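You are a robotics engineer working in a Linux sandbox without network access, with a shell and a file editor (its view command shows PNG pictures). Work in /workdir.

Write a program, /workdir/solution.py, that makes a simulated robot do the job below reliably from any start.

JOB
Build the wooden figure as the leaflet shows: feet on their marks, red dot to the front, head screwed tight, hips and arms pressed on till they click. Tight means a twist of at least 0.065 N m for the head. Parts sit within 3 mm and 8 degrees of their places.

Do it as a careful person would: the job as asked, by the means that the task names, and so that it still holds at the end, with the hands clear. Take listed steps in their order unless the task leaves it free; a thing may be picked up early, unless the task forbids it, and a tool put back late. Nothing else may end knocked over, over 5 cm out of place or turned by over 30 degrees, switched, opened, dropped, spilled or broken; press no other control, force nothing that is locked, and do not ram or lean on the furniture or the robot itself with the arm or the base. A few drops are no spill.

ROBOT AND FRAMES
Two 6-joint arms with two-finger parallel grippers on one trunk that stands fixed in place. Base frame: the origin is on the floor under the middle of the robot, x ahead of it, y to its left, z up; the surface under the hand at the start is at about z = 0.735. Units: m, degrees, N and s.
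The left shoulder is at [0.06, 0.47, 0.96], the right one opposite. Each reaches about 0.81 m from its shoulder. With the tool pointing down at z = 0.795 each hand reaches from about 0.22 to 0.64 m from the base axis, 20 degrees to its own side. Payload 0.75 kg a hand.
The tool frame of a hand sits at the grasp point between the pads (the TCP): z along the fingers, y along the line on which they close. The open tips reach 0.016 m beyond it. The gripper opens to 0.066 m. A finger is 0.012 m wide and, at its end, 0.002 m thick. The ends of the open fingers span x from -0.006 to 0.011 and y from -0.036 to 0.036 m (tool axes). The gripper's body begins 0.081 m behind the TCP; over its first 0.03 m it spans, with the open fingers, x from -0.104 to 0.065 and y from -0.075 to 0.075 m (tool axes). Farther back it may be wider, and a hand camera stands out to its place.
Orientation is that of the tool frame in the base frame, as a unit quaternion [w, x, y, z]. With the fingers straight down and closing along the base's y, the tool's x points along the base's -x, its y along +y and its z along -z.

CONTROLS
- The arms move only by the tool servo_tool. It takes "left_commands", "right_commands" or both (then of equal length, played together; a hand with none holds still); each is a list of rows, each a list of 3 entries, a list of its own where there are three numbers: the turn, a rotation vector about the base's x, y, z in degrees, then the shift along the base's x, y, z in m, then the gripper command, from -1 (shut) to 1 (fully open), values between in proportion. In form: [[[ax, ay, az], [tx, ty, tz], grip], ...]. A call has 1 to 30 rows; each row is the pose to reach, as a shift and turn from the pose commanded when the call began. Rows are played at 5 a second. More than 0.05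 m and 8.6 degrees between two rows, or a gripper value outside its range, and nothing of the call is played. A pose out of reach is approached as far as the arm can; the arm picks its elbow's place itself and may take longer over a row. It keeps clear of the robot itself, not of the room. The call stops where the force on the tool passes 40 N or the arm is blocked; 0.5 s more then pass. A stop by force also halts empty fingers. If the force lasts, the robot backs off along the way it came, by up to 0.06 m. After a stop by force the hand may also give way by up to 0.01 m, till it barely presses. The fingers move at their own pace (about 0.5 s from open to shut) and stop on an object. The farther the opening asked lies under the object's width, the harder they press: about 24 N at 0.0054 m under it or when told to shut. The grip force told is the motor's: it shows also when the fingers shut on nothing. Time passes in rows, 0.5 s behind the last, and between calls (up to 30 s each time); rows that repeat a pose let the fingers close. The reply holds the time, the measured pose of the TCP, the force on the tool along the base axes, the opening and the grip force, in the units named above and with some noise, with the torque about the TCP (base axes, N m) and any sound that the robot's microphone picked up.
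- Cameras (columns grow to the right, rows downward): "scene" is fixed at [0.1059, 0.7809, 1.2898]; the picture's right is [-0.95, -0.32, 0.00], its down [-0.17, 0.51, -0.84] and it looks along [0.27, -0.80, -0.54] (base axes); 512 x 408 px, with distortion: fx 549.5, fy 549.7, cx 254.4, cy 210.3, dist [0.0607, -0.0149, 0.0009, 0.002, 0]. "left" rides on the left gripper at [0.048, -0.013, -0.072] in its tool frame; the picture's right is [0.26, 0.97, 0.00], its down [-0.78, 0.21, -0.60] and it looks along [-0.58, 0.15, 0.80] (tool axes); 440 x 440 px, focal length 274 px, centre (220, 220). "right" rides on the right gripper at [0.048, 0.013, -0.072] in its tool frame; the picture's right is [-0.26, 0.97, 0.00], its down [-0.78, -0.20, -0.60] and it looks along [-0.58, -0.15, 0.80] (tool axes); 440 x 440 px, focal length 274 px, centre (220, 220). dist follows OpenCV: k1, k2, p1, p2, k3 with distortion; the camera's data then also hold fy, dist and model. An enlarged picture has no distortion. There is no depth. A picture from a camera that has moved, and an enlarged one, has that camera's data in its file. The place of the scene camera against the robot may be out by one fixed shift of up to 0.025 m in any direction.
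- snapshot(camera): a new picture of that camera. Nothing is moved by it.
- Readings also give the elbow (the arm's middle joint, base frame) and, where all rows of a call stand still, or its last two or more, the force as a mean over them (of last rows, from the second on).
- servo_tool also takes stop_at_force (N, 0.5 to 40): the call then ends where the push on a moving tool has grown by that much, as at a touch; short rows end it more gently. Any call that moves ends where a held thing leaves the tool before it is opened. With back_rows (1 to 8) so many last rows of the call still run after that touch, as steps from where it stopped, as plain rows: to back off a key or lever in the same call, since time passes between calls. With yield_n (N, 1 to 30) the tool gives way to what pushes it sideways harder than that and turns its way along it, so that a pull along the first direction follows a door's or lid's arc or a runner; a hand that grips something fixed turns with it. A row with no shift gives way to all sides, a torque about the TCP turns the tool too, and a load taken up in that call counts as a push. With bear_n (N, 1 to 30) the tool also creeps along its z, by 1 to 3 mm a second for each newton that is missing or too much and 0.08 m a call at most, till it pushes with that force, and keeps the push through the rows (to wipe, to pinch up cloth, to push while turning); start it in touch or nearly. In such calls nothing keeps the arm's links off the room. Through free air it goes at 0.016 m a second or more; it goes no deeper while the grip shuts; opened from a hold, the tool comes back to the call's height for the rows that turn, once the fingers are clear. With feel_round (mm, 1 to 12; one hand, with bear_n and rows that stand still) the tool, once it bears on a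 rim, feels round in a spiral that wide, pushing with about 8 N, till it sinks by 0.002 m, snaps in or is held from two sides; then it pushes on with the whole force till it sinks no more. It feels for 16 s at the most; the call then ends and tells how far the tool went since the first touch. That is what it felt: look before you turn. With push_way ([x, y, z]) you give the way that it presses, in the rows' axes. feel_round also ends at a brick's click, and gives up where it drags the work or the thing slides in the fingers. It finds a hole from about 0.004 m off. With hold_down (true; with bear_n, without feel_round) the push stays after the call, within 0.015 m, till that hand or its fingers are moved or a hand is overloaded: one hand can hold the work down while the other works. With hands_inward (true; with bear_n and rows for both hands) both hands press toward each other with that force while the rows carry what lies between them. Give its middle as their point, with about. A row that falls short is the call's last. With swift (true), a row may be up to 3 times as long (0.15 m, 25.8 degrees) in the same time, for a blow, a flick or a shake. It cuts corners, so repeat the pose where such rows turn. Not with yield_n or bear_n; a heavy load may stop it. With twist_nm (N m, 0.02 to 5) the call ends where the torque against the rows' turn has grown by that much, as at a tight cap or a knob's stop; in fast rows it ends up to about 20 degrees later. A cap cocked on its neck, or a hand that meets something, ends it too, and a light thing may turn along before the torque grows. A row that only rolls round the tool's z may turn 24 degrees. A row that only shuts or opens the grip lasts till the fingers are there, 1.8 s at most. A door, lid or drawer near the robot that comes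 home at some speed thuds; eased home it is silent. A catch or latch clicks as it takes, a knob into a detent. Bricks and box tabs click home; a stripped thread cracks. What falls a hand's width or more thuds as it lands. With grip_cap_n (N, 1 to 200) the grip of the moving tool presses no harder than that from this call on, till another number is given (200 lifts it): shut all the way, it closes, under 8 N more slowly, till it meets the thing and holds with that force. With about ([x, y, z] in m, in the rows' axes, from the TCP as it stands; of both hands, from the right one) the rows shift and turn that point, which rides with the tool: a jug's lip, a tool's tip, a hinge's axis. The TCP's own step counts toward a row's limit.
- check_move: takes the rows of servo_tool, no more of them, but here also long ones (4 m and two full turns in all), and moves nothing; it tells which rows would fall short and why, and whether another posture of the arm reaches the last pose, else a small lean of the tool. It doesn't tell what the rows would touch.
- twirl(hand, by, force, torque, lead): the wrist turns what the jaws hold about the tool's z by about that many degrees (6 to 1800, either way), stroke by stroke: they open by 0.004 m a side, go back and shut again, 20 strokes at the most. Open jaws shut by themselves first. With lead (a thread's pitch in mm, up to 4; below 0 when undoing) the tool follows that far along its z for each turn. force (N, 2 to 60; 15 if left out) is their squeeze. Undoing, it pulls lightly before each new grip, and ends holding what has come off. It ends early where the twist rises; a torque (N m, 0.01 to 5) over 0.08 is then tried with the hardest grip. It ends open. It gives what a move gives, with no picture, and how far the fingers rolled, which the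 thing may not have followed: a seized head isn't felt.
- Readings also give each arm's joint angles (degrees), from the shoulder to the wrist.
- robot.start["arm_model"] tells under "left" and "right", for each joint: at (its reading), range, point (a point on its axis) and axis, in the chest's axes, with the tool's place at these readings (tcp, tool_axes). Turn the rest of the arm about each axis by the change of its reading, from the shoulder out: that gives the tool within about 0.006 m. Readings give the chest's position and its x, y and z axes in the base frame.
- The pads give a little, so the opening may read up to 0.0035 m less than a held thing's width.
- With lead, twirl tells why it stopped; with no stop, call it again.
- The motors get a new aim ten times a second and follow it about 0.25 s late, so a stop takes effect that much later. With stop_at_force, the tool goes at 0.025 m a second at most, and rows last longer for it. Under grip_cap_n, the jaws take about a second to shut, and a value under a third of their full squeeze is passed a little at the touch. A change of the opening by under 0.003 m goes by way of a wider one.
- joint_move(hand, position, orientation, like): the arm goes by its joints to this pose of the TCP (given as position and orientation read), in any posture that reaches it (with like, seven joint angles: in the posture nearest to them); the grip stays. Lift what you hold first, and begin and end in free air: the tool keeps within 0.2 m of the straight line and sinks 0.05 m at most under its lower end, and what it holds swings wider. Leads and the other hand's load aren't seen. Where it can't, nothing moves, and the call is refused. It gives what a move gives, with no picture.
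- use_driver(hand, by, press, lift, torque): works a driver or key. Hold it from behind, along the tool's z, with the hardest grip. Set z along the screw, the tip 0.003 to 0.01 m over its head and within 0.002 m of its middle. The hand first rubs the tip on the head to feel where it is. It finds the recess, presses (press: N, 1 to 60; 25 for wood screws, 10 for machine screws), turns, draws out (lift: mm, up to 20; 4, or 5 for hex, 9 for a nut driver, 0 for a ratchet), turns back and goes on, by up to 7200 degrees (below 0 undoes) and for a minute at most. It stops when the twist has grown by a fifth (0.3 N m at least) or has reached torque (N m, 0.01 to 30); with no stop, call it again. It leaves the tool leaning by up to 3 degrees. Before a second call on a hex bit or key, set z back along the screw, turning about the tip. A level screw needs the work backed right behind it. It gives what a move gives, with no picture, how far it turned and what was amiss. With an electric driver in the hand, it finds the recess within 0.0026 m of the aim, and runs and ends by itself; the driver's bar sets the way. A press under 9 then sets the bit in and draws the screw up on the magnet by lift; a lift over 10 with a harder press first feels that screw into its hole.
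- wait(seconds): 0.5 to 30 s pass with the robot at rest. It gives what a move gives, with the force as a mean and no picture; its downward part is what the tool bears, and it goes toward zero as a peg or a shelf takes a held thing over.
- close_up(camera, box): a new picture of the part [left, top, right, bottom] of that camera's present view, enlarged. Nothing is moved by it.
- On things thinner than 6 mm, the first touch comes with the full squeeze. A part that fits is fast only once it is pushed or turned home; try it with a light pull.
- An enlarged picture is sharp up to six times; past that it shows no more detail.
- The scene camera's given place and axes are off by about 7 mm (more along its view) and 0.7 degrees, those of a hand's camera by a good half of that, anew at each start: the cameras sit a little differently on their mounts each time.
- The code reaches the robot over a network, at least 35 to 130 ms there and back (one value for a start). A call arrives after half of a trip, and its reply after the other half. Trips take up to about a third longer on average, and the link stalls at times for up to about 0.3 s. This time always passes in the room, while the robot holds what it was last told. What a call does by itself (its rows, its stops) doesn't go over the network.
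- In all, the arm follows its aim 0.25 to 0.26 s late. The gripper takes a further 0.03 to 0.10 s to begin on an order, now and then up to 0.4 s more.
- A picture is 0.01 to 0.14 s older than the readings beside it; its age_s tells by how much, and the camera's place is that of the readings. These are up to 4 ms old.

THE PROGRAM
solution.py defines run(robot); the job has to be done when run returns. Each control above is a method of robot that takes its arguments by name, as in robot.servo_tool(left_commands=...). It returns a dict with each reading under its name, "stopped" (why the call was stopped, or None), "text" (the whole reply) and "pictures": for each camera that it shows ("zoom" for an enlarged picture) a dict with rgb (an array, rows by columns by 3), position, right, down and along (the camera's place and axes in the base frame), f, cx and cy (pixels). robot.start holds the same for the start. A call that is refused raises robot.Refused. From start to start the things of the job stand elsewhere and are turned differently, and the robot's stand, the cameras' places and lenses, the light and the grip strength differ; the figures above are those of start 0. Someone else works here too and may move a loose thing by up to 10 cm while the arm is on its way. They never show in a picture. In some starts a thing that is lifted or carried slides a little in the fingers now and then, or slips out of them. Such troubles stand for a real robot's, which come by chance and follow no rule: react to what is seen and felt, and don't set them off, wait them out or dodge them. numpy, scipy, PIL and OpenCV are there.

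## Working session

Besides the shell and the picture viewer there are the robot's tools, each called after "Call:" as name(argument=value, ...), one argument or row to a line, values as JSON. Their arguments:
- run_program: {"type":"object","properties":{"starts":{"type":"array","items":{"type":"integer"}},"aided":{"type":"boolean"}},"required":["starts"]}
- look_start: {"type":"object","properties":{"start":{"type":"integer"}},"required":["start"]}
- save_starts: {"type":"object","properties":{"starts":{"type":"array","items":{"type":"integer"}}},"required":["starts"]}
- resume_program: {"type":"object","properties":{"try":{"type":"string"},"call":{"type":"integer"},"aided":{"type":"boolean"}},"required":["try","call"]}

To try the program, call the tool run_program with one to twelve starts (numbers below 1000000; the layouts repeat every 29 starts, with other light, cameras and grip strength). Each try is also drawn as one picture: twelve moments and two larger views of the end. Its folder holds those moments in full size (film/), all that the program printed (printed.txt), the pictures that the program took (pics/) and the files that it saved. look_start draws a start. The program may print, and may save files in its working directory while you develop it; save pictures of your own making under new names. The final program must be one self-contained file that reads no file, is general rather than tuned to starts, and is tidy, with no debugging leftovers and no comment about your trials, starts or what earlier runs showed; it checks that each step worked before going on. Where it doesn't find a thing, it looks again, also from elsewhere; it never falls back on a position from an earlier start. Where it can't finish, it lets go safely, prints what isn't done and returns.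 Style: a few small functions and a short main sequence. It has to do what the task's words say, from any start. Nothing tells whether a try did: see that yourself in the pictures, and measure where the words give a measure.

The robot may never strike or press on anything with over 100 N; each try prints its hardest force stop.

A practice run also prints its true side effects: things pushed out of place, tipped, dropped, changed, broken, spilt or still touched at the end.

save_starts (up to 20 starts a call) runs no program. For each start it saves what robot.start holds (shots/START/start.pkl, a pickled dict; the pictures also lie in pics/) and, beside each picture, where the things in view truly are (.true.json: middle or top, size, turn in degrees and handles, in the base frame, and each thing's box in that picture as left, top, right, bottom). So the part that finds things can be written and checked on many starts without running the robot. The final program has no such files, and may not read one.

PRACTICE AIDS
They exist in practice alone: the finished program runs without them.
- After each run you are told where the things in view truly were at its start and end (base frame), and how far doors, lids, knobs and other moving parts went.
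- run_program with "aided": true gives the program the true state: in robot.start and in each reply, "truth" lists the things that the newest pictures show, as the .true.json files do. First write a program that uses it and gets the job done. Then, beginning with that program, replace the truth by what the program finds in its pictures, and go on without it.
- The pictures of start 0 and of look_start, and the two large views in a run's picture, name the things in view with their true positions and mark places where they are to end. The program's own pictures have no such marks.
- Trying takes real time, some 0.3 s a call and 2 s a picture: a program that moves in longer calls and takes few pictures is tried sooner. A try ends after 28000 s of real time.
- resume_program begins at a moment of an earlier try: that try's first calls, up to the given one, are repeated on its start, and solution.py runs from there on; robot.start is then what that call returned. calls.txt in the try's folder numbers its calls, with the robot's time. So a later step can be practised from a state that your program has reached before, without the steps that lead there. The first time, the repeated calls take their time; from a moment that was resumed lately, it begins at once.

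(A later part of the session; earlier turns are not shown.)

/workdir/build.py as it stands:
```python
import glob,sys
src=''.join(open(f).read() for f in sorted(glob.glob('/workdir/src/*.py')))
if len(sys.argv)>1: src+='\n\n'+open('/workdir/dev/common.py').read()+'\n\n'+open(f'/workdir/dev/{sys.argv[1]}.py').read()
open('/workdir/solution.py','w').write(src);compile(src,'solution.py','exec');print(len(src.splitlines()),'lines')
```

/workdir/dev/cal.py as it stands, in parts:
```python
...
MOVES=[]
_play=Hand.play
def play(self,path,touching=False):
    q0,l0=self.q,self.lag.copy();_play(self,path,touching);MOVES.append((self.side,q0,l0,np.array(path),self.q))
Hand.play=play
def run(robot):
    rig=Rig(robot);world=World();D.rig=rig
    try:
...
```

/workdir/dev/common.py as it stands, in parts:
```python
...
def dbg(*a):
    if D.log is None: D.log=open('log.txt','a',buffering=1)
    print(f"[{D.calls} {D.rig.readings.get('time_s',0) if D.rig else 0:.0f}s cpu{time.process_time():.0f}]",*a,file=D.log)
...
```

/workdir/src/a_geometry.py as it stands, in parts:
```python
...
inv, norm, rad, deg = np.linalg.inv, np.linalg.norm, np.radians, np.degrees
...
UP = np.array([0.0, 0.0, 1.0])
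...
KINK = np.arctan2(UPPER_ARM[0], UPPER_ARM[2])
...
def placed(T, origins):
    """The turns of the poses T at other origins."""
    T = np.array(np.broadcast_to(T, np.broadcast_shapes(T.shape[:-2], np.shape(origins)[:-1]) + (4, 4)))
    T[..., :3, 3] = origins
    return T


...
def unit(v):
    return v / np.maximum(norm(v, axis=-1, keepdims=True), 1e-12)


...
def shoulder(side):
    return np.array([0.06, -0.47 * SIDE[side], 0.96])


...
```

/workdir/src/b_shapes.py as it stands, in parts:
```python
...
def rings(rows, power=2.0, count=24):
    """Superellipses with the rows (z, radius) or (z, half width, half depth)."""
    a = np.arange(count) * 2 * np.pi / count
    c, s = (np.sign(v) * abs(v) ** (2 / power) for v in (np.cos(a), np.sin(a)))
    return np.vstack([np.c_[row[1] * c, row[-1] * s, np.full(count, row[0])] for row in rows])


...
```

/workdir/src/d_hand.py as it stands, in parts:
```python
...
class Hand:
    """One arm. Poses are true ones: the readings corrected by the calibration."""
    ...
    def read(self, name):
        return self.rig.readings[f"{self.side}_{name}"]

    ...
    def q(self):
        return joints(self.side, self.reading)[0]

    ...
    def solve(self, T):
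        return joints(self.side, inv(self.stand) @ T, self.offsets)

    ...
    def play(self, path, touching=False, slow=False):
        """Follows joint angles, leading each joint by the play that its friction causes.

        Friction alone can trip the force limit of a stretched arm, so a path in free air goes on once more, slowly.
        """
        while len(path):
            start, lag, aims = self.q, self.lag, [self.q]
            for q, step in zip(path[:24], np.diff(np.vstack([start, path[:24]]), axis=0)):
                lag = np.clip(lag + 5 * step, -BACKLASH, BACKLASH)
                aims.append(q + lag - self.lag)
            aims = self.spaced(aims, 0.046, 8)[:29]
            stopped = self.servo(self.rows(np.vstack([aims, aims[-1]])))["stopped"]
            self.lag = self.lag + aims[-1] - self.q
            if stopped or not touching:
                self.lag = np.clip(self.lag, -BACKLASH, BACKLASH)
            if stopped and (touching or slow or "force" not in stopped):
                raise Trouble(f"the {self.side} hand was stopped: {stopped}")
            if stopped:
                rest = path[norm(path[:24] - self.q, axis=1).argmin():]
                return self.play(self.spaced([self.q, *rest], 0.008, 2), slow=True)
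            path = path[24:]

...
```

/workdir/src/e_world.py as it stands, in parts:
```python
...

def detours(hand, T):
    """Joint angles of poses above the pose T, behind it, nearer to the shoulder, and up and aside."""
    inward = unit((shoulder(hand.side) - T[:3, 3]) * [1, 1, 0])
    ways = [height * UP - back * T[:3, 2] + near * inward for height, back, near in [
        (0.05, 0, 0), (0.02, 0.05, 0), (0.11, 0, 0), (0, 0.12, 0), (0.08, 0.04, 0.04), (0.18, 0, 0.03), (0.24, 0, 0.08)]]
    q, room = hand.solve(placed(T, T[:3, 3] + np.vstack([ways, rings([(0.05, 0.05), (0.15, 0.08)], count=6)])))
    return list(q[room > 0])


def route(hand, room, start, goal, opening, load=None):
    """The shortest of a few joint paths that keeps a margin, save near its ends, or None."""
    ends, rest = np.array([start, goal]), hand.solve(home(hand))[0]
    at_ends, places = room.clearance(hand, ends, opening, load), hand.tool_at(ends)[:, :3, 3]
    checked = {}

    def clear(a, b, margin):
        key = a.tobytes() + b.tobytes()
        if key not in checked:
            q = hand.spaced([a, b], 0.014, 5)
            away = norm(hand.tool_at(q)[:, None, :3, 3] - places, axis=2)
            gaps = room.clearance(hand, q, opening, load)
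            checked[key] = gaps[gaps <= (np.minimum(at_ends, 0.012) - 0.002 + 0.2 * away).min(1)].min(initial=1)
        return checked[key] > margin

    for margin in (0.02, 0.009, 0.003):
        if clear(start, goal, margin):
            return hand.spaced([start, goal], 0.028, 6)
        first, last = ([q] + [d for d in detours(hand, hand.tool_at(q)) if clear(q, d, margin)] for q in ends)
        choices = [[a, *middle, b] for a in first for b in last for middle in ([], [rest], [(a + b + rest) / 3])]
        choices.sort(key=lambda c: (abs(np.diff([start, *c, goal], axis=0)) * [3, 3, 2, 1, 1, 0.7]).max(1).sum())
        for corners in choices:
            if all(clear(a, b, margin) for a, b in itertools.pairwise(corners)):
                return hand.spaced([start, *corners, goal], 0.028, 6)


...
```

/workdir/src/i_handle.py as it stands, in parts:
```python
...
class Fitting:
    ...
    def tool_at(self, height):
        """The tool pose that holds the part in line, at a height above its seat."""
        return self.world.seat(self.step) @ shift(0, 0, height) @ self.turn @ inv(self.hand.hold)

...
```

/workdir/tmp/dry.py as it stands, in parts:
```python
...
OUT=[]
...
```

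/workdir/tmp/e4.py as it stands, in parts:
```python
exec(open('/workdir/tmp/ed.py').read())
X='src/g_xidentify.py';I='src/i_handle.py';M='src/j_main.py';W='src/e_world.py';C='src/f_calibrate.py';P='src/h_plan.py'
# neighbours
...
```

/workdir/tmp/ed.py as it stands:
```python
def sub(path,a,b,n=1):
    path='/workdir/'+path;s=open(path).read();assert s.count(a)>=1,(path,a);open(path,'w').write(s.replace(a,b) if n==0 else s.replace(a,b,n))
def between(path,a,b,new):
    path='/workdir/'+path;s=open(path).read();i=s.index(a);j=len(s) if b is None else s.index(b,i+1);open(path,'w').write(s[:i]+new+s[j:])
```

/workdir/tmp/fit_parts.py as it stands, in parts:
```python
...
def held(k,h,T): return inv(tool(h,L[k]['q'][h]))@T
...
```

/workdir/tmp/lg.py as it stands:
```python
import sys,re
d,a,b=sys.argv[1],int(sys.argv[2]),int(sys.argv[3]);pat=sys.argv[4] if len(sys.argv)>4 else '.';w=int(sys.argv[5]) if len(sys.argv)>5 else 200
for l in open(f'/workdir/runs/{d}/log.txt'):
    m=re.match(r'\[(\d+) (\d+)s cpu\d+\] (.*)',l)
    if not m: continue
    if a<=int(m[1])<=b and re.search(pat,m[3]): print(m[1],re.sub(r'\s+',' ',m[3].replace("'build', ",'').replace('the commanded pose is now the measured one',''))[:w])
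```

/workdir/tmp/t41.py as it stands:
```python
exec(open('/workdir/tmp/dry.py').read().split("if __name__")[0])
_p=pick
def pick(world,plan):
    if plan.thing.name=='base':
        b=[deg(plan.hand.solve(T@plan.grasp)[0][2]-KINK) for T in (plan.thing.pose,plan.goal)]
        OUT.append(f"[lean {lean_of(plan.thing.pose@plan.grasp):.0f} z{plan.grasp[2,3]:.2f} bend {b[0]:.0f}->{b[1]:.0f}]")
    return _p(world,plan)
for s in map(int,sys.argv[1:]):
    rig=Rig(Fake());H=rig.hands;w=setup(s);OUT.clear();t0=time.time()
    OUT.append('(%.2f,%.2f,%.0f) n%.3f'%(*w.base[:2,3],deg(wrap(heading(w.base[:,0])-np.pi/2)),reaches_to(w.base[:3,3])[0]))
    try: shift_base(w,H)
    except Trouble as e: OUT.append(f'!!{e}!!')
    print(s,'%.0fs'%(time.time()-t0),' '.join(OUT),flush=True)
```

```bash
cd /workdir; cat > tmp/mv.sh <<'E'
#!/bin/bash
awk -v a=$2 -v b=$3 '$1>=a&&$1<=b{printf "%s %s rows%s st%s %s q[%s %s %s %s %s %s] F[%s %s %s] M[%s %s %s] p[%s %s %s]\n",$1,$2,$3,$4,$5,$6,$7,$8,$9,$10,$11,$12,$13,$14,$15,$16,$17,$18,$19,$20}' /workdir/runs/$1/moves.txt
E
chmod +x tmp/mv.sh; python3 tmp/lg.py 027_start42 150 330 "" 170 | grep -v find_base | head -50; tmp/mv.sh 027_start42 195 235
```

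```text
150 refind shin 0.81 [-0.03 -0.04 0.88 0.15 0.36 -0.11]
156 grasp shin width 15.4/17.1 hold err [-0.2 0.09 -0.1 1.06 0. 0.61] skew 0
162 set_down at [ 0.32 -0.03 0.73] miss
163 refind shin 0.87 [-0.32 -0.04 -3.52 -0.37 0.45 -0.52]
163 best_of chest left score 3.73 at [0.41 0.07 0.76] lean 20->20 goal [ 0.44 -0.05 0.73]
166 refind chest 0.71 [ 0.02 0.02 0.06 -0.34 -0.2 -0.34]
169 refind chest 0.69 [ 0.05 0.01 -0.15 -0.03 0.03 -0.43]
173 grasp chest width 27.5/29.2 hold err [ 0.05 0.01 0.08 0.94 0. -1.16] skew 0
181 set_down at [ 0.44 -0.05 0.73] miss
182 refind chest 0.69 [ 0.04 0.04 0.67 0.15 -0.71 -0.42]
182 best_of base left score 1.61 at [0.54 0.07 0.81] lean 50->50 goal [0.38 0.08 0.76]
186 refind base 0.68 [-0.05 0.03 0.31 0.59 0.63 0.12]
189 refind base 0.72 [-0.12 -0.15 -0.02 0.01 0.31 0.11]
192 grasp base width 29.4/29.6 hold err [-0.05 0.17 0.09 0.1 0. -0.36] skew 0
194  servo_tool {} stopped in row 8 (left hand): the force on the tool passed its limit at 40 N (the readings are from after the stop); stopped in row 8 (left hand): the forc
195  servo_tool {} stopped in row 15 (left hand): the force on the tool passed its limit at 40 N (the readings are from after the stop); stopped in row 15 (left hand): the fo
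195 TROUBLE the left hand was stopped: stopped in row 15 (left hand): the force on the tool passed its limit at 40 N (the readings are from after the stop); ['move_over', 'se
199  servo_tool {} stopped in row 3 (left hand): the force on the tool passed its limit at 40 N (the readings are from after the stop); stopped in row 3 (left hand): the forc
202 TROUBLE the left hand did not get to its place ['shift_base', 'empty_hands', 'put_away', 'set_down', 'travel'] TRUE base[0.54, 0.076] y174.0 
205 CHECKPOINT clear 205
224 toe_turn -110
224 CHECKPOINT survey 224
291 toe_turn 0
291 toe_turn 0
291 toe_turn -95
291 adopt spots 3 missing [] odd []
291 CHECKPOINT shift 291
291 best_of base left score 1.77 at [0.54 0.08 0.81] lean 50->50 goal [0.38 0.08 0.76]
296 refind base 0.7 [-0.01 -0.07 0.16 0.84 0.53 0.1 ]
299 refind base 0.7 [-0.05 0.04 -0.08 -0.29 -0.18 0.03]
305 grasp base width 29.4/29.6 hold err [-0.07 -0.21 -0.15 -0.72 0. -1.36] skew 0
307  servo_tool {} stopped in row 7 (left hand): the force on the tool passed its limit at 40 N (the readings are from after the stop); stopped in row 7 (left hand): the forc
308  servo_tool {} stopped in row 14 (left hand): the force on the tool passed its limit at 40 N (the readings are from after the stop); stopped in row 14 (left hand): the fo
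308 TROUBLE the left hand was stopped: stopped in row 14 (left hand): the force on the tool passed its limit at 40 N (the readings are from after the stop); ['move_over', 'se
319 set_down at [0.54 0.08 0.76] miss
319 CHECKPOINT clear 319
195 left rows25 st1 base q[-34.93 51.94 38.05 -40.94 73.82 64.55] F[-0.1 0.5 -3.3] M[-0.08 -0.09 0.04] p[0.5034 0.0071 0.9532]
196 left rows3 st0 base q[-34.9 52.56 35.42 -40.67 75.56 63.32] F[-13.9 10.3 -7.7] M[-0.22 -0.16 0.13] p[0.5039 0.0067 0.9609]
197 left rows6 st0 base q[-25.94 52.47 57.5 -51.54 64.12 92.65] F[13.3 -6.7 -8.6] M[0.16 0.04 -0.17] p[0.5379 0.0811 0.8583]
198 left rows3 st0 base q[-26.31 52.42 57.88 -52.06 63.48 93.31] F[22.4 -11.2 -14.1] M[0.12 0.05 -0.13] p[0.5362 0.0773 0.8578]
199 left rows3 st1 base q[-26.28 52.33 58.32 -52.39 63.39 93.96] F[-1.3 0.8 -0.9] M[-0.06 0.01 0.05] p[0.5352 0.0776 0.8569]
200 left rows5 st0 base q[-26.4 52.27 58.22 -51.84 63.38 93.67] F[5.9 -3.2 -7.2] M[-0.16 0.01 -0.11] p[0.5349 0.0775 0.8568]
201 left rows3 st0 base q[-26.45 51.88 57.73 -51.11 63.77 92.38] F[17.8 -8.6 -11.5] M[0.11 0.09 -0.19] p[0.5358 0.0776 0.8622]
202 left rows3 st0 base q[-26.45 51.92 57.72 -51.54 63.76 93.06] F[24.9 -11.5 -15.4] M[0.15 -0.02 -0.06] p[0.5357 0.0767 0.8627]
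203 left rows3 st0 base q[-26.45 51.72 58.02 -51.72 63.32 93.55] F[10.1 -4.8 -7.7] M[0.14 0.04 -0.14] p[0.5364 0.0765 0.8635]
204 left rows4 st0 - q[-26.43 50.82 57.95 -52.34 63.38 93.54] F[6.5 -3.2 -4.0] M[0.08 -0.05 -0.06] p[0.5378 0.0747 0.8748]
205 left rows5 st0 - q[-22.86 44.2 61.24 -52.05 66.13 94.68] F[11.1 -5.6 -2.9] M[-0.11 -0.1 0.21] p[0.5468 0.1085 0.924]
206 left rows17 st0 - q[-29.46 -21.28 104.15 4.9 97.45 51.9] F[4.5 -2.0 2.5] M[-0.13 -0.18 -0.04] p[0.2799 0.3652 1.0994]
208 left rows4 st0 - q[-29.46 -21.43 104.22 4.87 97.45 51.33] F[4.3 -1.9 2.9] M[-0.05 0.06 -0.05] p[0.2794 0.3654 1.0997]
209 left rows18 st0 - q[-57.43 28.94 73.94 19.37 65.97 -72.99] F[-4.7 6.2 -1.1] M[0.14 0.17 0.07] p[0.3966 0.0554 0.941]
212 left rows10 st0 - q[-49.77 14.77 100.37 21.91 42.35 -23.2] F[5.5 -6.7 -1.8] M[0.09 0.13 0.1] p[0.4123 0.1312 0.9318]
215 left rows9 st0 - q[-42.47 47.04 29.82 5.0 103.58 13.25] F[-10.7 7.9 -3.9] M[-0.07 -0.21 0.03] p[0.4775 0.1107 0.9901]
218 left rows9 st0 - q[-23.38 12.95 103.4 -26.66 48.45 42.69] F[6.5 -3.0 -0.6] M[0.11 0.18 -0.09] p[0.4496 0.2285 0.9274]
221 left rows12 st0 - q[-29.27 -20.51 105.7 2.98 95.61 52.41] F[4.2 -1.6 0.4] M[-0.18 -0.16 0.0] p[0.2803 0.3584 1.0876]
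222 right rows16 st0 - q[44.64 28.81 73.78 2.98 52.6 -37.43] F[-3.8 -4.0 -0.4] M[-0.13 0.06 0.0] p[0.4622 -0.0613 0.9478]
225 right rows15 st0 - q[28.27 -20.05 105.3 -1.05 96.9 -46.79] F[4.2 2.2 1.1] M[0.14 -0.1 0.0] p[0.2771 -0.3574 1.0875]
226 left rows12 st0 - q[-52.06 7.9 106.02 6.19 53.36 32.35] F[-0.1 -0.3 2.4] M[0.13 0.18 0.03] p[0.3311 0.1504 0.9334]
228 left rows9 st0 - q[-21.34 3.68 103.13 0.12 71.4 67.0] F[0.9 -1.7 -4.3] M[-0.02 -0.28 -0.01] p[0.4067 0.335 0.9692]
230 left rows7 st0 - q[-20.81 -28.5 140.24 -2.57 58.6 68.96] F[3.3 -1.6 1.4] M[0.16 0.18 -0.02] p[0.2642 0.3842 0.9442]
232 left rows8 st0 - q[-4.11 7.59 99.64 -3.81 75.74 93.49] F[-6.2 0.6 -1.6] M[0.06 -0.24 0.02] p[0.433 0.4303 0.9616]
234 left rows10 st0 - q[-29.56 -19.92 105.21 5.2 95.63 50.34] F[4.5 -2.5 2.3] M[-0.19 -0.18 -0.06] p[0.2859 0.3626 1.0881]
235 right rows23 st0 - q[-13.15 41.32 65.1 27.86 86.56 -113.12] F[1.7 -0.5 3.4] M[0.06 0.16 0.04] p[0.5605 -0.4913 0.8888]
```

View /workdir/runs/027_start42/film.png

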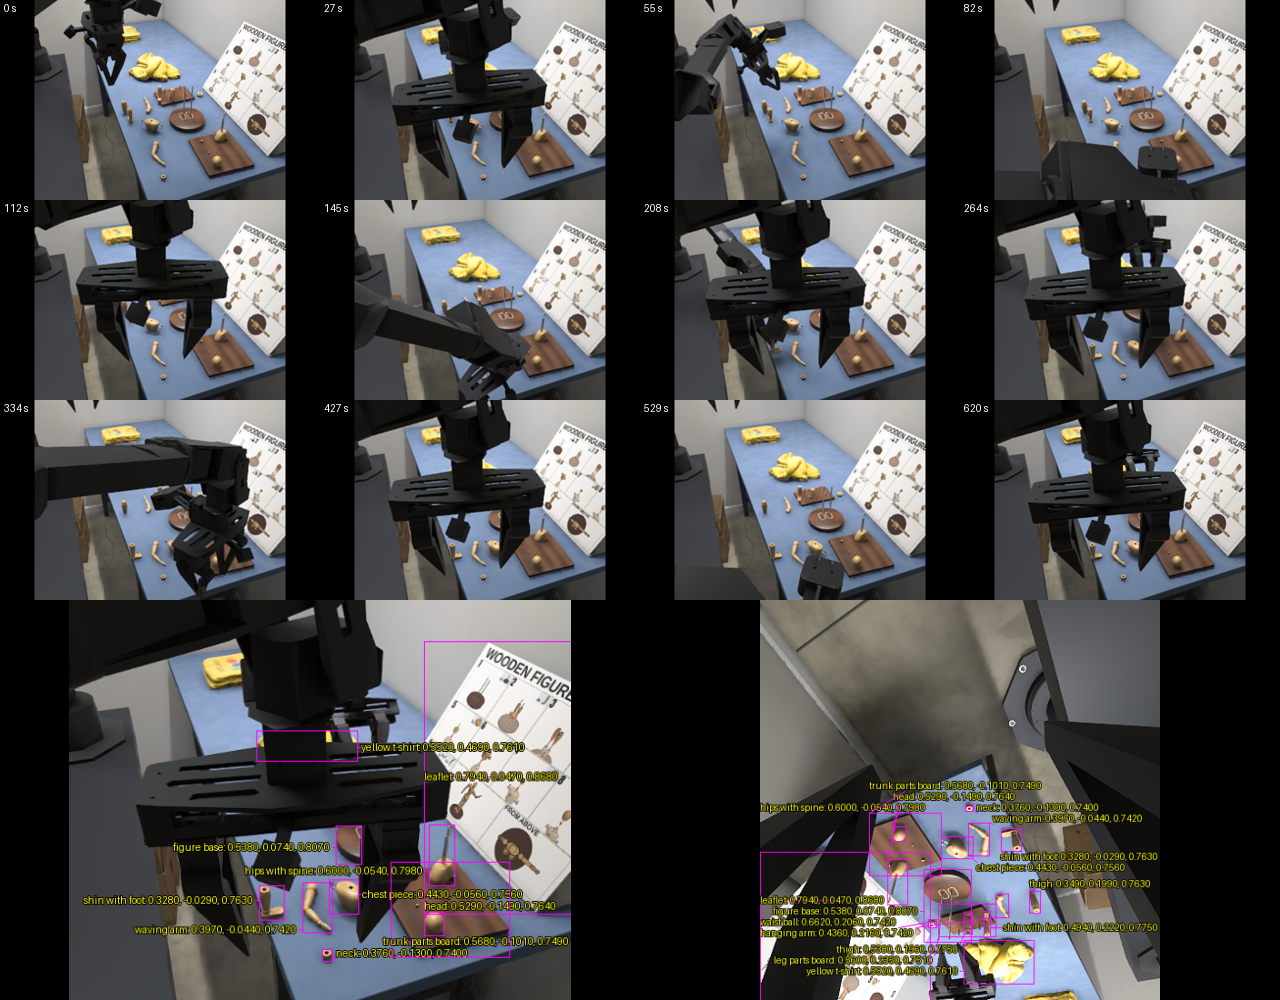

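```bash
cd /workdir && python3 - <<'E'
exec(open('tmp/ed.py').read())
between('src/e_world.py','def detours(','def route(','''def detours(hand, q, straighter):
    """Joint angles of poses above, behind, inside and beside a pose, with the elbow at most so much straighter."""
    T = hand.tool_at(q)
    inward = unit((shoulder(hand.side) - T[:3, 3]) * [1, 1, 0])
    ways = [height * UP - back * T[:3, 2] + near * inward for height, back, near in [
        (0.05, 0, 0), (0.02, 0.05, 0), (0.11, 0, 0), (0, 0.12, 0), (0.08, 0.04, 0.04), (0.18, 0, 0.03), (0.24, 0, 0.08),
        (0.04, 0, 0.02), (0.09, 0, 0.06)]]
    found, room = hand.solve(placed(T, T[:3, 3] + np.vstack([ways, rings([(0.05, 0.05), (0.15, 0.08)], count=6)])))
    return list(found[(room > 0) & (found[:, 2] > min(q[2], rad(68)) - rad(straighter))])


''')
sub('src/e_world.py','''    for margin in (0.02, 0.009, 0.003):''','''    for margin, straighter in ((0.02, 4), (0.009, 4), (0.009, 90), (0.003, 4), (0.003, 90)):''')
sub('src/e_world.py','''detours(hand, hand.tool_at(q)) if''','''detours(hand, q, straighter) if''')
E
sed -n '/^def detours/,/^def travel/p' src/e_world.py; grep -n "detours" src/*.py; python3 - <<'E'
s=open('/workdir/tmp/t41.py').read()
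s=s.replace("for s in map","""_play=Hand.play
def play2(self,path,**k):
    if self.held and self.held.name=='base' and len(path): OUT.append('m%.0f'%deg(np.min(np.array(path)[:,2])-KINK))
    _play(self,path,**k)
Hand.play=play2
for s in map""")
open('/workdir/tmp/t41.py','w').write(s)
E
(timeout 550 python3 tmp/t41.py $(seq 0 2 28) > tmp/o1.txt &  timeout 550 python3 tmp/t41.py $(seq 1 2 27) > tmp/o2.txt; wait); sort -n tmp/o1.txt tmp/o2.txt
```

```text
def detours(hand, q, straighter):
    """Joint angles of poses above, behind, inside and beside a pose, with the elbow at most so much straighter."""
    T = hand.tool_at(q)
    inward = unit((shoulder(hand.side) - T[:3, 3]) * [1, 1, 0])
    ways = [height * UP - back * T[:3, 2] + near * inward for height, back, near in [
        (0.05, 0, 0), (0.02, 0.05, 0), (0.11, 0, 0), (0, 0.12, 0), (0.08, 0.04, 0.04), (0.18, 0, 0.03), (0.24, 0, 0.08),
        (0.04, 0, 0.02), (0.09, 0, 0.06)]]
    found, room = hand.solve(placed(T, T[:3, 3] + np.vstack([ways, rings([(0.05, 0.05), (0.15, 0.08)], count=6)])))
    return list(found[(room > 0) & (found[:, 2] > min(q[2], rad(68)) - rad(straighter))])


def route(hand, room, start, goal, opening, load=None):
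    """The shortest of a few joint paths that keeps a margin, save near its ends, or None."""
    ends, rest = np.array([start, goal]), hand.solve(home(hand))[0]
    at_ends, places = room.clearance(hand, ends, opening, load), hand.tool_at(ends)[:, :3, 3]
    checked = {}

    def clear(a, b, margin):
        key = a.tobytes() + b.tobytes()
        if key not in checked:
            q = hand.spaced([a, b], 0.014, 5)
            away = norm(hand.tool_at(q)[:, None, :3, 3] - places, axis=2)
            gaps = room.clearance(hand, q, opening, load)
            checked[key] = gaps[gaps <= (np.minimum(at_ends, 0.012) - 0.002 + 0.2 * away).min(1)].min(initial=1)
        return checked[key] > margin

    for margin, straighter in ((0.02, 4), (0.009, 4), (0.009, 90), (0.003, 4), (0.003, 90)):
        if clear(start, goal, margin):
            return hand.spaced([start, goal], 0.028, 6)
        first, last = ([q] + [d for d in detours(hand, q, straighter) if clear(q, d, margin)] for q in ends)
        choices = [[a, *middle, b] for a in first for b in last for middle in ([], [rest], [(a + b + rest) / 3])]
        choices.sort(key=lambda c: (abs(np.diff([start, *c, goal], axis=0)) * [3, 3, 2, 1, 1, 0.7]).max(1).sum())
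        for corners in choices:
            if all(clear(a, b, margin) for a, b in itertools.pairwise(corners)):
                return hand.spaced([start, *corners, goal], 0.028, 6)


def travel(world, hand, goal, within=0.004, has_priority=True):
src/e_world.py:194:def detours(hand, q, straighter):
src/e_world.py:223:        first, last = ([q] + [d for d in detours(hand, q, straighter) if clear(q, d, margin)] for q in ends)
1 1s (0.36,0.09,0) n0.488Traceback (most recent call last):
  File "/workdir/tmp/t41.py", line 16, in <module>
    try: shift_base(w,H)
         ~~~~~~~~~~^^^^^
  File "<string>", line 1877, in shift_base
  File "<string>", line 1858, in move_over
  File "/workdir/tmp/t41.py", line 7, in pick
    return _p(world,plan)
  File "<string>", line 29, in pick
  File "<string>", line 1794, in pick
  File "<string>", line 1779, in grasp
  File "<string>", line 669, in settle
  File "<string>", line 660, in line
TypeError: play2() takes 2 positional arguments but 3 were given
Traceback (most recent call last):
  File "/workdir/tmp/t41.py", line 16, in <module>
    try: shift_base(w,H)
         ~~~~~~~~~~^^^^^
  File "<string>", line 1877, in shift_base
  File "<string>", line 1858, in move_over
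  File "/workdir/tmp/t41.py", line 7, in pick
    return _p(world,plan)
  File "<string>", line 29, in pick
  File "<string>", line 1794, in pick
  File "<string>", line 1779, in grasp
  File "<string>", line 669, in settle
  File "<string>", line 660, in line
TypeError: play2() takes 2 positional arguments but 3 were given
```

```bash
cd /workdir && sed -i 's/def play2(self,path,\*\*k)/def play2(self,path,*k)/; s/_play(self,path,\*\*k)/_play(self,path,*k)/' tmp/t41.py; (timeout 550 python3 tmp/t41.py $(seq 0 2 28) > tmp/o1.txt &  timeout 550 python3 tmp/t41.py $(seq 1 2 27) > tmp/o2.txt; wait); sort -n tmp/o1.txt tmp/o2.txt; python3 tmp/lg.py 027_start52 150 330 "TROUBLE|check|toe|engage|lower" 220;  python3 tmp/lg.py 027_start46 150 420 "TROUBLE|check|toe|engage|lower|grasp|best_of" 220
```

```text
0 2s (0.33,0.13,7) n0.434 [lean 20 z0.11 bend 94->90] bas>L4.3(0.30,0.09,0 n0.449) m92 m89 m90 m90
1 1s (0.36,0.09,0) n0.488
2 2s (0.42,0.09,2) n0.524 [lean 30 z0.05 bend 80->87] bas>L4.4(0.33,0.07,0 n0.486) m80 m81 m87 m87
3 1s (0.34,0.12,1) n0.447 [lean 20 z0.11 bend 93->87] bas>L4.6(0.30,0.08,0 n0.460) m91 m86 m87 m87
4 6s (0.51,0.09,178) n0.590 che>R4.5 [lean 20 z0.05 bend 54->59] bas>L2.3(0.32,0.04,15 n0.503) m53 m53 m59 m59
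5 1s (0.32,0.14,3) n0.423 [lean 20 z0.11 bend 98->93] bas>L4.1(0.30,0.10,0 n0.439) m96 m92 m92 m93
6 2s (0.39,0.08,-0) n0.507 [lean 30 z0.05 bend 85->83] bas>L4.3(0.35,0.06,0 n0.505) m84 m83 m83 m83
7 2s (0.41,0.07,2) n0.536 [lean 30 z0.05 bend 76->85] bas>L3.6(0.37,0.08,0 n0.501) m75 m80 m85 m85
8 1s (0.39,0.03,6) n0.549 [lean 30 z0.05 bend 67->86] bas>L3.4(0.37,0.08,0 n0.497) m67 m73 m86 m86
9 2s (0.40,0.03,-81) n0.556 [lean 30 z0.05 bend 78->82] bas>L4.3(0.34,0.05,0 n0.504) m77 m70 m82 m82
10 1s (0.28,0.13,-87) n0.404 [lean 20 z0.11 bend 108->102] bas>L2.9(0.28,0.13,0 n0.404) m105 m100 m101 m102
11 6s (0.39,0.04,0) n0.543 wai>R4.5 [lean 30 z0.05 bend 72->82] bas>L4.2(0.34,0.05,0 n0.504) m72 m77 m82 m82
12 1s (0.37,0.08,-3) n0.499
13 24s (0.55,0.07,-96) n0.626 shi>L4.6 che>L3.8 [lean 50 z0.11 bend 47->91] bas>L1.6(0.38,0.08,0 n0.505) m45 m41 m91 m91
14 2s (0.40,0.03,-10) n0.556 [lean 30 z0.05 bend 73->83] bas>L4.1(0.35,0.06,0 n0.505) m72 m76 m83 m83
15 1s (0.43,-0.03,95) n0.579 [lean 40 z0.05 bend 70->86] bas>R4.0(0.34,-0.05,0 n0.503) m70 m70 m86 m86
16 2s (0.43,0.14,-5) n0.499 [lean 20 z0.05 bend 85->79] bas>L3.6(0.38,0.08,0 n0.505) m84 m79 m79 m79
17 2s (0.36,0.01,95) n0.549 [lean 40 z0.05 bend 79->66] bas>R3.5(0.34,0.05,15 n0.504) m79 m66 m66 m66
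18 4s (0.47,0.08,-79) n0.566 nec>L4.5 [lean 30 z0.05 bend 73->83] bas>L4.1(0.35,0.06,0 n0.505) m72 m67 m83 m83
19 2s (0.39,-0.01,0) n0.559 [lean 40 z0.05 bend 70->86] bas>R4.0(0.34,-0.05,0 n0.503) m70 m75 m86 m86
20 1s (0.38,0.08,3) n0.507 [lean 30 z0.05 bend 83->85] bas>L4.4(0.34,0.06,0 n0.494) m82 m84 m85 m85
21 10s (0.48,-0.01,-46) n0.625 wav>L4.4 [lean 40 z0.11 bend 67->69] bas>L3.0(0.32,-0.04,-15 n0.500) m65 m58 m68 m69
22 0s (0.37,0.08,5) n0.499
23 2s (0.38,-0.02,2) n0.554 [lean 30 z0.05 bend 69->89] bas>R4.2(0.32,-0.07,0 n0.479) m68 m68 m88 m88
24 2s (0.31,-0.02,-84) n0.515 [lean 30 z0.08 bend 81->61] bas>L3.8(0.31,-0.03,0 n0.504) m80 m57 m60 m61
25 2s (0.36,0.03,89) n0.534 [lean 40 z0.05 bend 77->66] bas>R3.5(0.34,0.05,15 n0.504) m77 m66 m66 m66
26 1s (0.38,0.09,6) n0.498 [lean 20 z0.05 bend 80->84] bas>L4.5(0.32,0.07,0 n0.483) m79 m80 m84 m84
27 30s (0.47,0.09,-88) n0.562 shi>L4.6 [lean 30 z0.05 bend 70->86] bas>L4.2(0.31,0.05,0 n0.486) m69 m65 m86 m86
28 1s (0.36,-0.03,3) n0.538 [lean 30 z0.05 bend 74->81] bas>R4.2(0.32,-0.04,0 n0.505) m74 m77 m80 m81
155 toe_turn -5
155 toe_turn 0
194 toe_turn 0
204 engage miss [ -0.17 0.07 0.17 -0.17 0.17 118.09]
210 lower 0.003 miss [-0.12 -0.27 0.28 0.6 -0.67 6.82]
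213 lower -0.004 miss [-0.17 -0.08 0.09 0.91 -0.23 0.51]
217 toe_turn 0
217 check OK shin miss [-0.2 0.24 0.8 0.24 -0.07 -0.49] TRUE base[0.346, -0.052] y-90.0 shi(14,9,28 y1 t0)
244 toe_turn 0
254 engage miss [ -0.3 0.35 -0.07 -0.26 0.03 118.02]
259 lower 0.003 miss [-0.27 -0.04 0.24 -0.35 0.14 5.24]
262 lower -0.004 miss [-0.32 -0.25 0.12 0.15 -0.48 0.1 ]
267 toe_turn 25
267 TROUBLE the shin is not on the figure as it should be ['keep_trying', 'carry_out', 'check'] TRUE base[0.346, -0.052] y-90.0 shi(13,9,28 y1 t0) shi(-16,8,28 y20 t0)
289 toe_turn 20
151 toe_turn 0
151 toe_turn 0
151 best_of base right score 3.16 at [0.35 0.01 0.81] lean 50->50 goal [0.35 0.06 0.76]
162 grasp base width 29.6/29.6 hold err [-0.11 0.39 0.09 1.12 0. -1.12] skew 0
171 best_of base left score 4.14 at [0.36 0.06 0.81] lean 30->30 goal [0.35 0.06 0.76]
184 grasp base width 29.6/29.6 hold err [ 0. 0.09 -0.17 -0.17 0. -0.87] skew 0
194 best_of none of 0
194 best_of shin left score 4.61 at [0.5 0.22 0.77] lean 20->20 goal [0.36 0.07 0.76]
206 grasp shin width 15.4/17.1 hold err [ 0.07 -0.42 -0.13 -2.7 0. -2.42] skew 0
216 toe_turn 0
226 engage miss [ -0.19 0.53 -0.68 -0.11 0.69 115.71]
231 lower 0.003 miss [-0. -0.29 0.03 0.54 -0.47 3.6 ]
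234 lower -0.004 miss [-0.19 0.2 -0.01 -0.7 -0.95 -0.51]
238 toe_turn 0
238 check OK shin miss [-0.8 0.7 1.04 -0.3 -0.76 -0.22] TRUE base[0.36, 0.058] y-91.0 shi(14,8,28 y0 t0)
238 best_of none of 0
238 best_of none of 0
238 best_of shin left score 3.99 at [0.59 0.06 0.76] lean 30->30 goal [ 0.3 -0.05 0.73]
255 grasp shin width 15.9/17.1 hold err [-0.08 -0.43 0.12 -1.83 0. -0.29] skew 0
264 best_of shin right score 4.48 at [ 0.31 -0.04 0.76] lean 20->20 goal [0.36 0.05 0.76]
278 grasp shin width 16.2/17.1 hold err [-0.18 -0.02 0.08 0.6 0. -0.94] skew 0
289 toe_turn 20
289 TROUBLE the shin is not in the fingers as it should be ['carry_out', 'put_on', 'approach', 'watch'] TRUE base[0.36, 0.058] y-91.0 shi(-14,9,165 y24 t7) shi(14,8,28 y0 t0)
318 toe_turn -80
364 toe_turn 0
364 toe_turn 150
364 best_of shin right score 4.52 at [ 0.31 -0.04 0.76] lean 20->20 goal [0.36 0.05 0.76]
378 grasp shin width 16.5/17.1 hold err [0.07 0.06 0.14 0.62 0. 0.26] skew 0
388 toe_turn 0
397 engage miss [ -0.38 -0.41 1.31 -0.47 0.22 114.72]
402 lower 0.003 miss [ 0.02 0.12 0.16 -1.07 0.75 3.78]
405 lower -0.004 miss [-0.13 -0.26 0.26 0.89 -0.46 0.42]
409 toe_turn 0
409 check OFF shin miss [-0.44 0.36 3.7 0.31 0.4 0.5 ] TRUE base[0.36, 0.058] y-92.0 shi(-13,10,28 y3 t0) shi(13,8,28 y0 t0)
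409 best_of shin right score 4.50 at [0.35 0.05 0.78] lean 30->30 goal [0.36 0.05 0.76]
```

```bash
cd /workdir && python3 - <<'E'
exec(open('tmp/ed.py').read())
sub('src/d_hand.py','''        Friction alone can trip the force limit of a stretched arm, so a path in free air goes on once more, slowly.''','''        Friction alone can trip the force limit of a stretched arm, so a path in free air goes on slowly after a stop,
        as long as it makes headway.''')
sub('src/d_hand.py','''            if stopped and (touching or slow or "force" not in stopped):''','''            if stopped and (touching or "force" not in stopped or slow and norm(self.q - start) < 0.04):''')
E
cat > dev/fr.py <<'E'
def shift_base_test(world,hands):
    try: _sb(world,hands)
    except Trouble as e: dbg('T',e)
    raise Cap
_sb=shift_base;shift_base=shift_base_test
E
python3 build.py fr; ls runs/027_start42/ck*
```

```text
2381 lines
runs/027_start42/ck_0037_survey.pkl
runs/027_start42/ck_0144_shift.pkl
runs/027_start42/ck_0205_clear.pkl
runs/027_start42/ck_0224_survey.pkl
runs/027_start42/ck_0291_shift.pkl
runs/027_start42/ck_0319_clear.pkl
runs/027_start42/ck_0338_survey.pkl
runs/027_start42/ck_0392_shift.pkl
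```

Call:
resume_program(
  try="027_start42",
  call=144,
  aided=true,
)

```text
start 42: the program ran to its end; ended at 266 s after 62 calls; force stops 1, the hardest at 40 N; side effects: none; picture: runs/028_start42/film.png
truly, at the start (base frame, m): figure base middle [0.542, 0.074, 0.807], turned 174.0 degrees; shin with foot middle [0.494, 0.222, 0.775], turned -26.0 degrees; thigh middle [0.349, 0.199, 0.763], turned 72.0 degrees; shin with foot middle [0.357, 0.153, 0.763], turned 176.0 degrees; thigh middle [0.538, 0.196, 0.775], turned -42.0 degrees; waist ball middle [0.662, 0.206, 0.742], turned 38.0 degrees; chest piece middle [0.412, 0.073, 0.756], turned 137.0 degrees; neck middle [0.376, -0.13, 0.74], turned 126.0 degrees; hips with spine middle [0.6, -0.054, 0.798], turned 27.0 degrees; head middle [0.529, -0.149, 0.764], turned -94.0 degrees; hanging arm middle [0.436, 0.216, 0.742], turned -173.0 degrees; waving arm middle [0.397, -0.044, 0.742], turned -126.0 degrees; leg parts board middle [0.56, 0.235, 0.751], turned -90.0 degrees; trunk parts board middle [0.568, -0.101, 0.749], turned -94.0 degrees
truly, at the end (base frame, m): figure base middle [0.488, 0.064, 0.807], turned -51.0 degrees; shin with foot middle [0.494, 0.222, 0.775], turned -26.0 degrees; thigh middle [0.349, 0.199, 0.763], turned 72.0 degrees; shin with foot middle [0.329, -0.03, 0.763], turned 84.0 degrees; thigh middle [0.538, 0.196, 0.775], turned -42.0 degrees; waist ball middle [0.662, 0.206, 0.742], turned 38.0 degrees; chest piece middle [0.441, -0.053, 0.756], turned 120.0 degrees; neck middle [0.376, -0.13, 0.74], turned 126.0 degrees; hips with spine middle [0.6, -0.054, 0.798], turned 27.0 degrees; head middle [0.529, -0.149, 0.764], turned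 -94.0 degrees; hanging arm middle [0.436, 0.216, 0.742], turned -173.0 degrees; waving arm middle [0.397, -0.044, 0.742], turned -126.0 degrees; leg parts board middle [0.56, 0.235, 0.751], turned -90.0 degrees; trunk parts board middle [0.568, -0.101, 0.749], turned -94.0 degrees; leaflet middle [0.794, 0.047, 0.868], turned -91.0 degrees; yellow t-shirt middle [0.552, 0.469, 0.761], its own corners (two of the hem, then the upper outer ends) [[0.57, 0.461, 0.736], [0.536, 0.52, 0.736], [0.514, 0.556, 0.74], [0.618, 0.396, 0.736]], the middle of its top edge [0.552, 0.584, 0.736], 24% lying open
CAPPED
```

```bash
cd /workdir && python3 tmp/lg.py 028_start42 180 330 "" 250; tmp/mv.sh 028_start42 186 235
```

```text
187 set_down at [ 0.44 -0.05 0.73] miss
188 refind chest 0.7 [ 0.04 0.02 0.12 -0.56 0.9 -0.43]
188 best_of base left score 1.61 at [0.54 0.07 0.81] lean 50->50 goal [0.38 0.08 0.76]
192 refind base 0.65 [-0.02 -0.05 0.15 0.8 0.43 0.07]
195 refind base 0.7 [-0.04 -0.02 -0.11 -0.03 0.44 0.04]
201 grasp base width 29.4/29.6 hold err [-0.05 -0.32 0.4 -2.16 0. -0.4 ] skew 0
203  servo_tool {} stopped in row 5 (left hand): the force on the tool passed its limit at 40 N (the readings are from after the stop); stopped in row 5 (left hand): the force on the tool passed its limit at 40 N (the readings are from after the stop); 
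204  servo_tool {} stopped in row 24 (left hand): the held thing left the tool; stopped in row 24 (left hand): the held thing left the tool; 
204 TROUBLE the left hand was stopped: stopped in row 24 (left hand): the held thing left the tool; ['move_over', 'set_down', 'travel', 'play', 'play'] TRUE base[0.488, 0.064] y-51.0 
206 T the left hand was stopped: stopped in row 24 (left hand): the held thing left the tool; 
206 END base[0.488, 0.064] y-51.0 
186 left rows4 st0 - q[-53.78 63.74 42.35 -1.23 55.05 9.31] F[-4.4 7.7 1.3] M[0.1 -0.02 0.0] p[0.4402 -0.055 0.7673]
187 left rows5 st0 - q[-53.64 55.79 50.92 -1.41 54.91 9.73] F[7.6 -11.9 -4.1] M[-0.11 -0.1 0.04] p[0.4314 -0.0412 0.8037]
189 left rows4 st0 - q[-53.63 55.66 51.12 -1.29 54.99 9.42] F[9.3 -12.4 -3.3] M[0.13 0.07 0.0] p[0.4312 -0.0403 0.8039]
190 left rows19 st0 - q[-23.63 48.14 60.85 -51.37 65.27 96.01] F[1.7 0.1 1.8] M[0.16 0.09 -0.18] p[0.5428 0.1041 0.884]
191 left rows2 st0 - q[-23.75 48.63 61.33 -52.03 64.79 96.38] F[-0.1 0.5 1.9] M[0.07 0.06 -0.12] p[0.5412 0.1026 0.8777]
193 left rows3 st0 - q[-25.4 50.6 59.47 -51.98 63.7 94.97] F[-0.8 0.2 1.7] M[0.1 0.1 -0.2] p[0.5385 0.0867 0.8676]
194 left rows2 st0 - q[-25.4 50.63 59.18 -51.97 63.78 94.81] F[-7.0 2.6 -0.8] M[0.0 -0.12 0.17] p[0.5392 0.0862 0.8689]
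196 left rows3 st0 - q[-26.27 52.66 58.4 -52.44 62.44 95.29] F[-9.6 5.4 1.2] M[0.12 0.12 -0.2] p[0.5377 0.0777 0.8529]
197 left rows2 st0 - q[-26.36 52.8 57.82 -52.4 62.56 95.31] F[-4.2 2.1 -1.5] M[-0.01 0.01 -0.03] p[0.5386 0.0761 0.8547]
198 left rows2 st0 - q[-26.54 52.67 58.1 -52.52 62.08 95.37] F[1.1 -0.7 -2.5] M[0.02 -0.06 0.08] p[0.5382 0.0746 0.8547]
199 left rows2 st0 - q[-26.54 52.73 57.97 -52.49 62.57 95.11] F[1.6 -0.6 -2.6] M[-0.12 -0.13 0.16] p[0.5369 0.0746 0.8548]
200 left rows2 st0 - q[-26.55 52.67 58.0 -51.98 62.56 95.0] F[2.3 -1.3 -2.5] M[-0.09 -0.09 0.17] p[0.5369 0.0756 0.8541]
201 left rows4 st0 - q[-26.52 52.53 58.26 -52.06 62.31 94.71] F[9.4 -5.8 0.0] M[-0.09 0.18 -0.12] p[0.5372 0.076 0.8542]
202 left rows5 st0 base q[-26.49 51.86 57.95 -50.32 64.2 92.47] F[5.4 -3.1 -12.8] M[-0.1 -0.14 0.2] p[0.5333 0.0795 0.8593]
203 left rows25 st1 base q[-27.03 51.7 55.36 -44.9 67.93 82.82] F[-0.1 1.0 -2.4] M[0.11 -0.12 -0.08] p[0.5283 0.0844 0.8639]
204 left rows25 st1 base q[-35.52 41.83 61.36 -19.83 66.09 40.55] F[2.5 -1.9 1.3] M[0.13 0.08 -0.06] p[0.4929 0.0849 0.8897]
205 left rows4 st0 - q[-35.49 41.8 61.38 -19.96 66.13 40.62] F[-9.1 6.1 -0.3] M[-0.09 -0.18 0.07] p[0.4928 0.0849 0.89]
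206 left rows5 st0 - q[-33.32 39.78 59.5 -19.98 71.58 40.62] F[0.7 -0.1 -3.8] M[-0.1 -0.16 0.1] p[0.4985 0.1043 0.9182]
```

```bash
cd /workdir && ls runs/028_start42/film runs/028_start42/dbg | tail -30; sed -n 196,210p runs/028_start42/calls.txt; grep -l "left the tool" runs/*/log.txt | xargs grep -B2 -h "left the tool" | grep -v TROUBLE | cut -c1-140
```

```text
runs/028_start42/dbg:
0148_001_find.jpg
0150_002_find.jpg
0164_003_find.jpg
0170_004_find.jpg
0173_005_find.jpg
0188_006_find.jpg
0192_007_find.jpg
0195_008_find.jpg

runs/028_start42/film:
00_0s.png
01_21s.png
02_35s.png
03_55s.png
04_76s.png
05_94s.png
06_112s.png
07_138s.png
08_176s.png
09_210s.png
10_234s.png
11_266s.png
196 246.9 s servo_tool
197 247.9 s servo_tool
198 249.3 s servo_tool
199 250.3 s servo_tool
200 251.3 s servo_tool
201 252.9 s servo_tool
202 254.5 s servo_tool
203 257.6 s servo_tool
204 263.0 s servo_tool
205 264.6 s servo_tool
206 266.2 s servo_tool
[490 684s cpu1] back q [ -48.94   40.57   44.52   -2.29  105.93 -138.95] w 35.8 Fg 0.3 M [0.1, -0.01, -0.02] F [9.4, -10.9, 2.9] miss [ -9.4
[491 687s cpu1] shut q [ -49.08   40.44   44.63   -2.2   105.83 -139.16] w 18.8 Fg 7.5 M [0.16, 0.05, 0.01] F [5.3, -7.5, 0.9] miss [ -9.46 
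[492 688s cpu1]     servo_tool {'twist_nm': 0.05} stopped in row 3 (left hand): the held thing left the tool; the commanded pose is now the 
--
[568 775s cpu81] pick chest width 27.6/29.2 hold err [0.51 0.37 0.04 2.28 0.   4.33]
[569 775s cpu81] find_base right [-0.31  0.19 -1.85 -0.61  1.78 -3.37]
[570 779s cpu81]     servo_tool {} stopped in row 14 (left hand): the held thing left the tool; the commanded pose is now the measured one h
--
[158 194s cpu45] refind chest 0.68 [-0.01 -0.    0.28 -0.01  0.23 -0.25]
[161 199s cpu45] pick chest width 27.5/29.2 hold err [-0.25  0.03  0.11  0.19  0.    0.72]
[162 202s cpu45]     servo_tool {} stopped in row 14 (right hand): the held thing left the tool; the commanded pose is now the measured one 
--
[374 531s cpu103] refind base 0.86 [ 0.02  0.04  0.07  0.5  -0.11 -0.03]
[381 539s cpu103] pick base width 29.6/29.6 hold err [-0.03  0.35  0.    2.7   0.    0.09]
[382 543s cpu104]     servo_tool {} stopped in row 9 (left hand): the held thing left the tool; the commanded pose is now the measured one s
--
[452 565s cpu48] grasp chest width 40.0/38.5 hold err [ 0.36 -0.25  0.1  -1.16  0.   -1.61] skew 0
[457 567s cpu49] find_base right NOT FOUND
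[458 570s cpu49]     servo_tool {} stopped in row 8 (left hand): the held thing left the tool; the commanded pose is now the measured one st
--
[201 253s cpu24] grasp base width 29.4/29.6 hold err [-0.05 -0.32  0.4  -2.16  0.   -0.4 ] skew 0
[203 258s cpu26]     servo_tool {} stopped in row 5 (left hand): the force on the tool passed its limit at 40 N (the readings are from after
[204 263s cpu26]     servo_tool {} stopped in row 24 (left hand): the held thing left the tool; the commanded pose is now the measured one s
[206 266s cpu26] T the left hand was stopped: stopped in row 24 (left hand): the held thing left the tool; the commanded pose is now the mea
```

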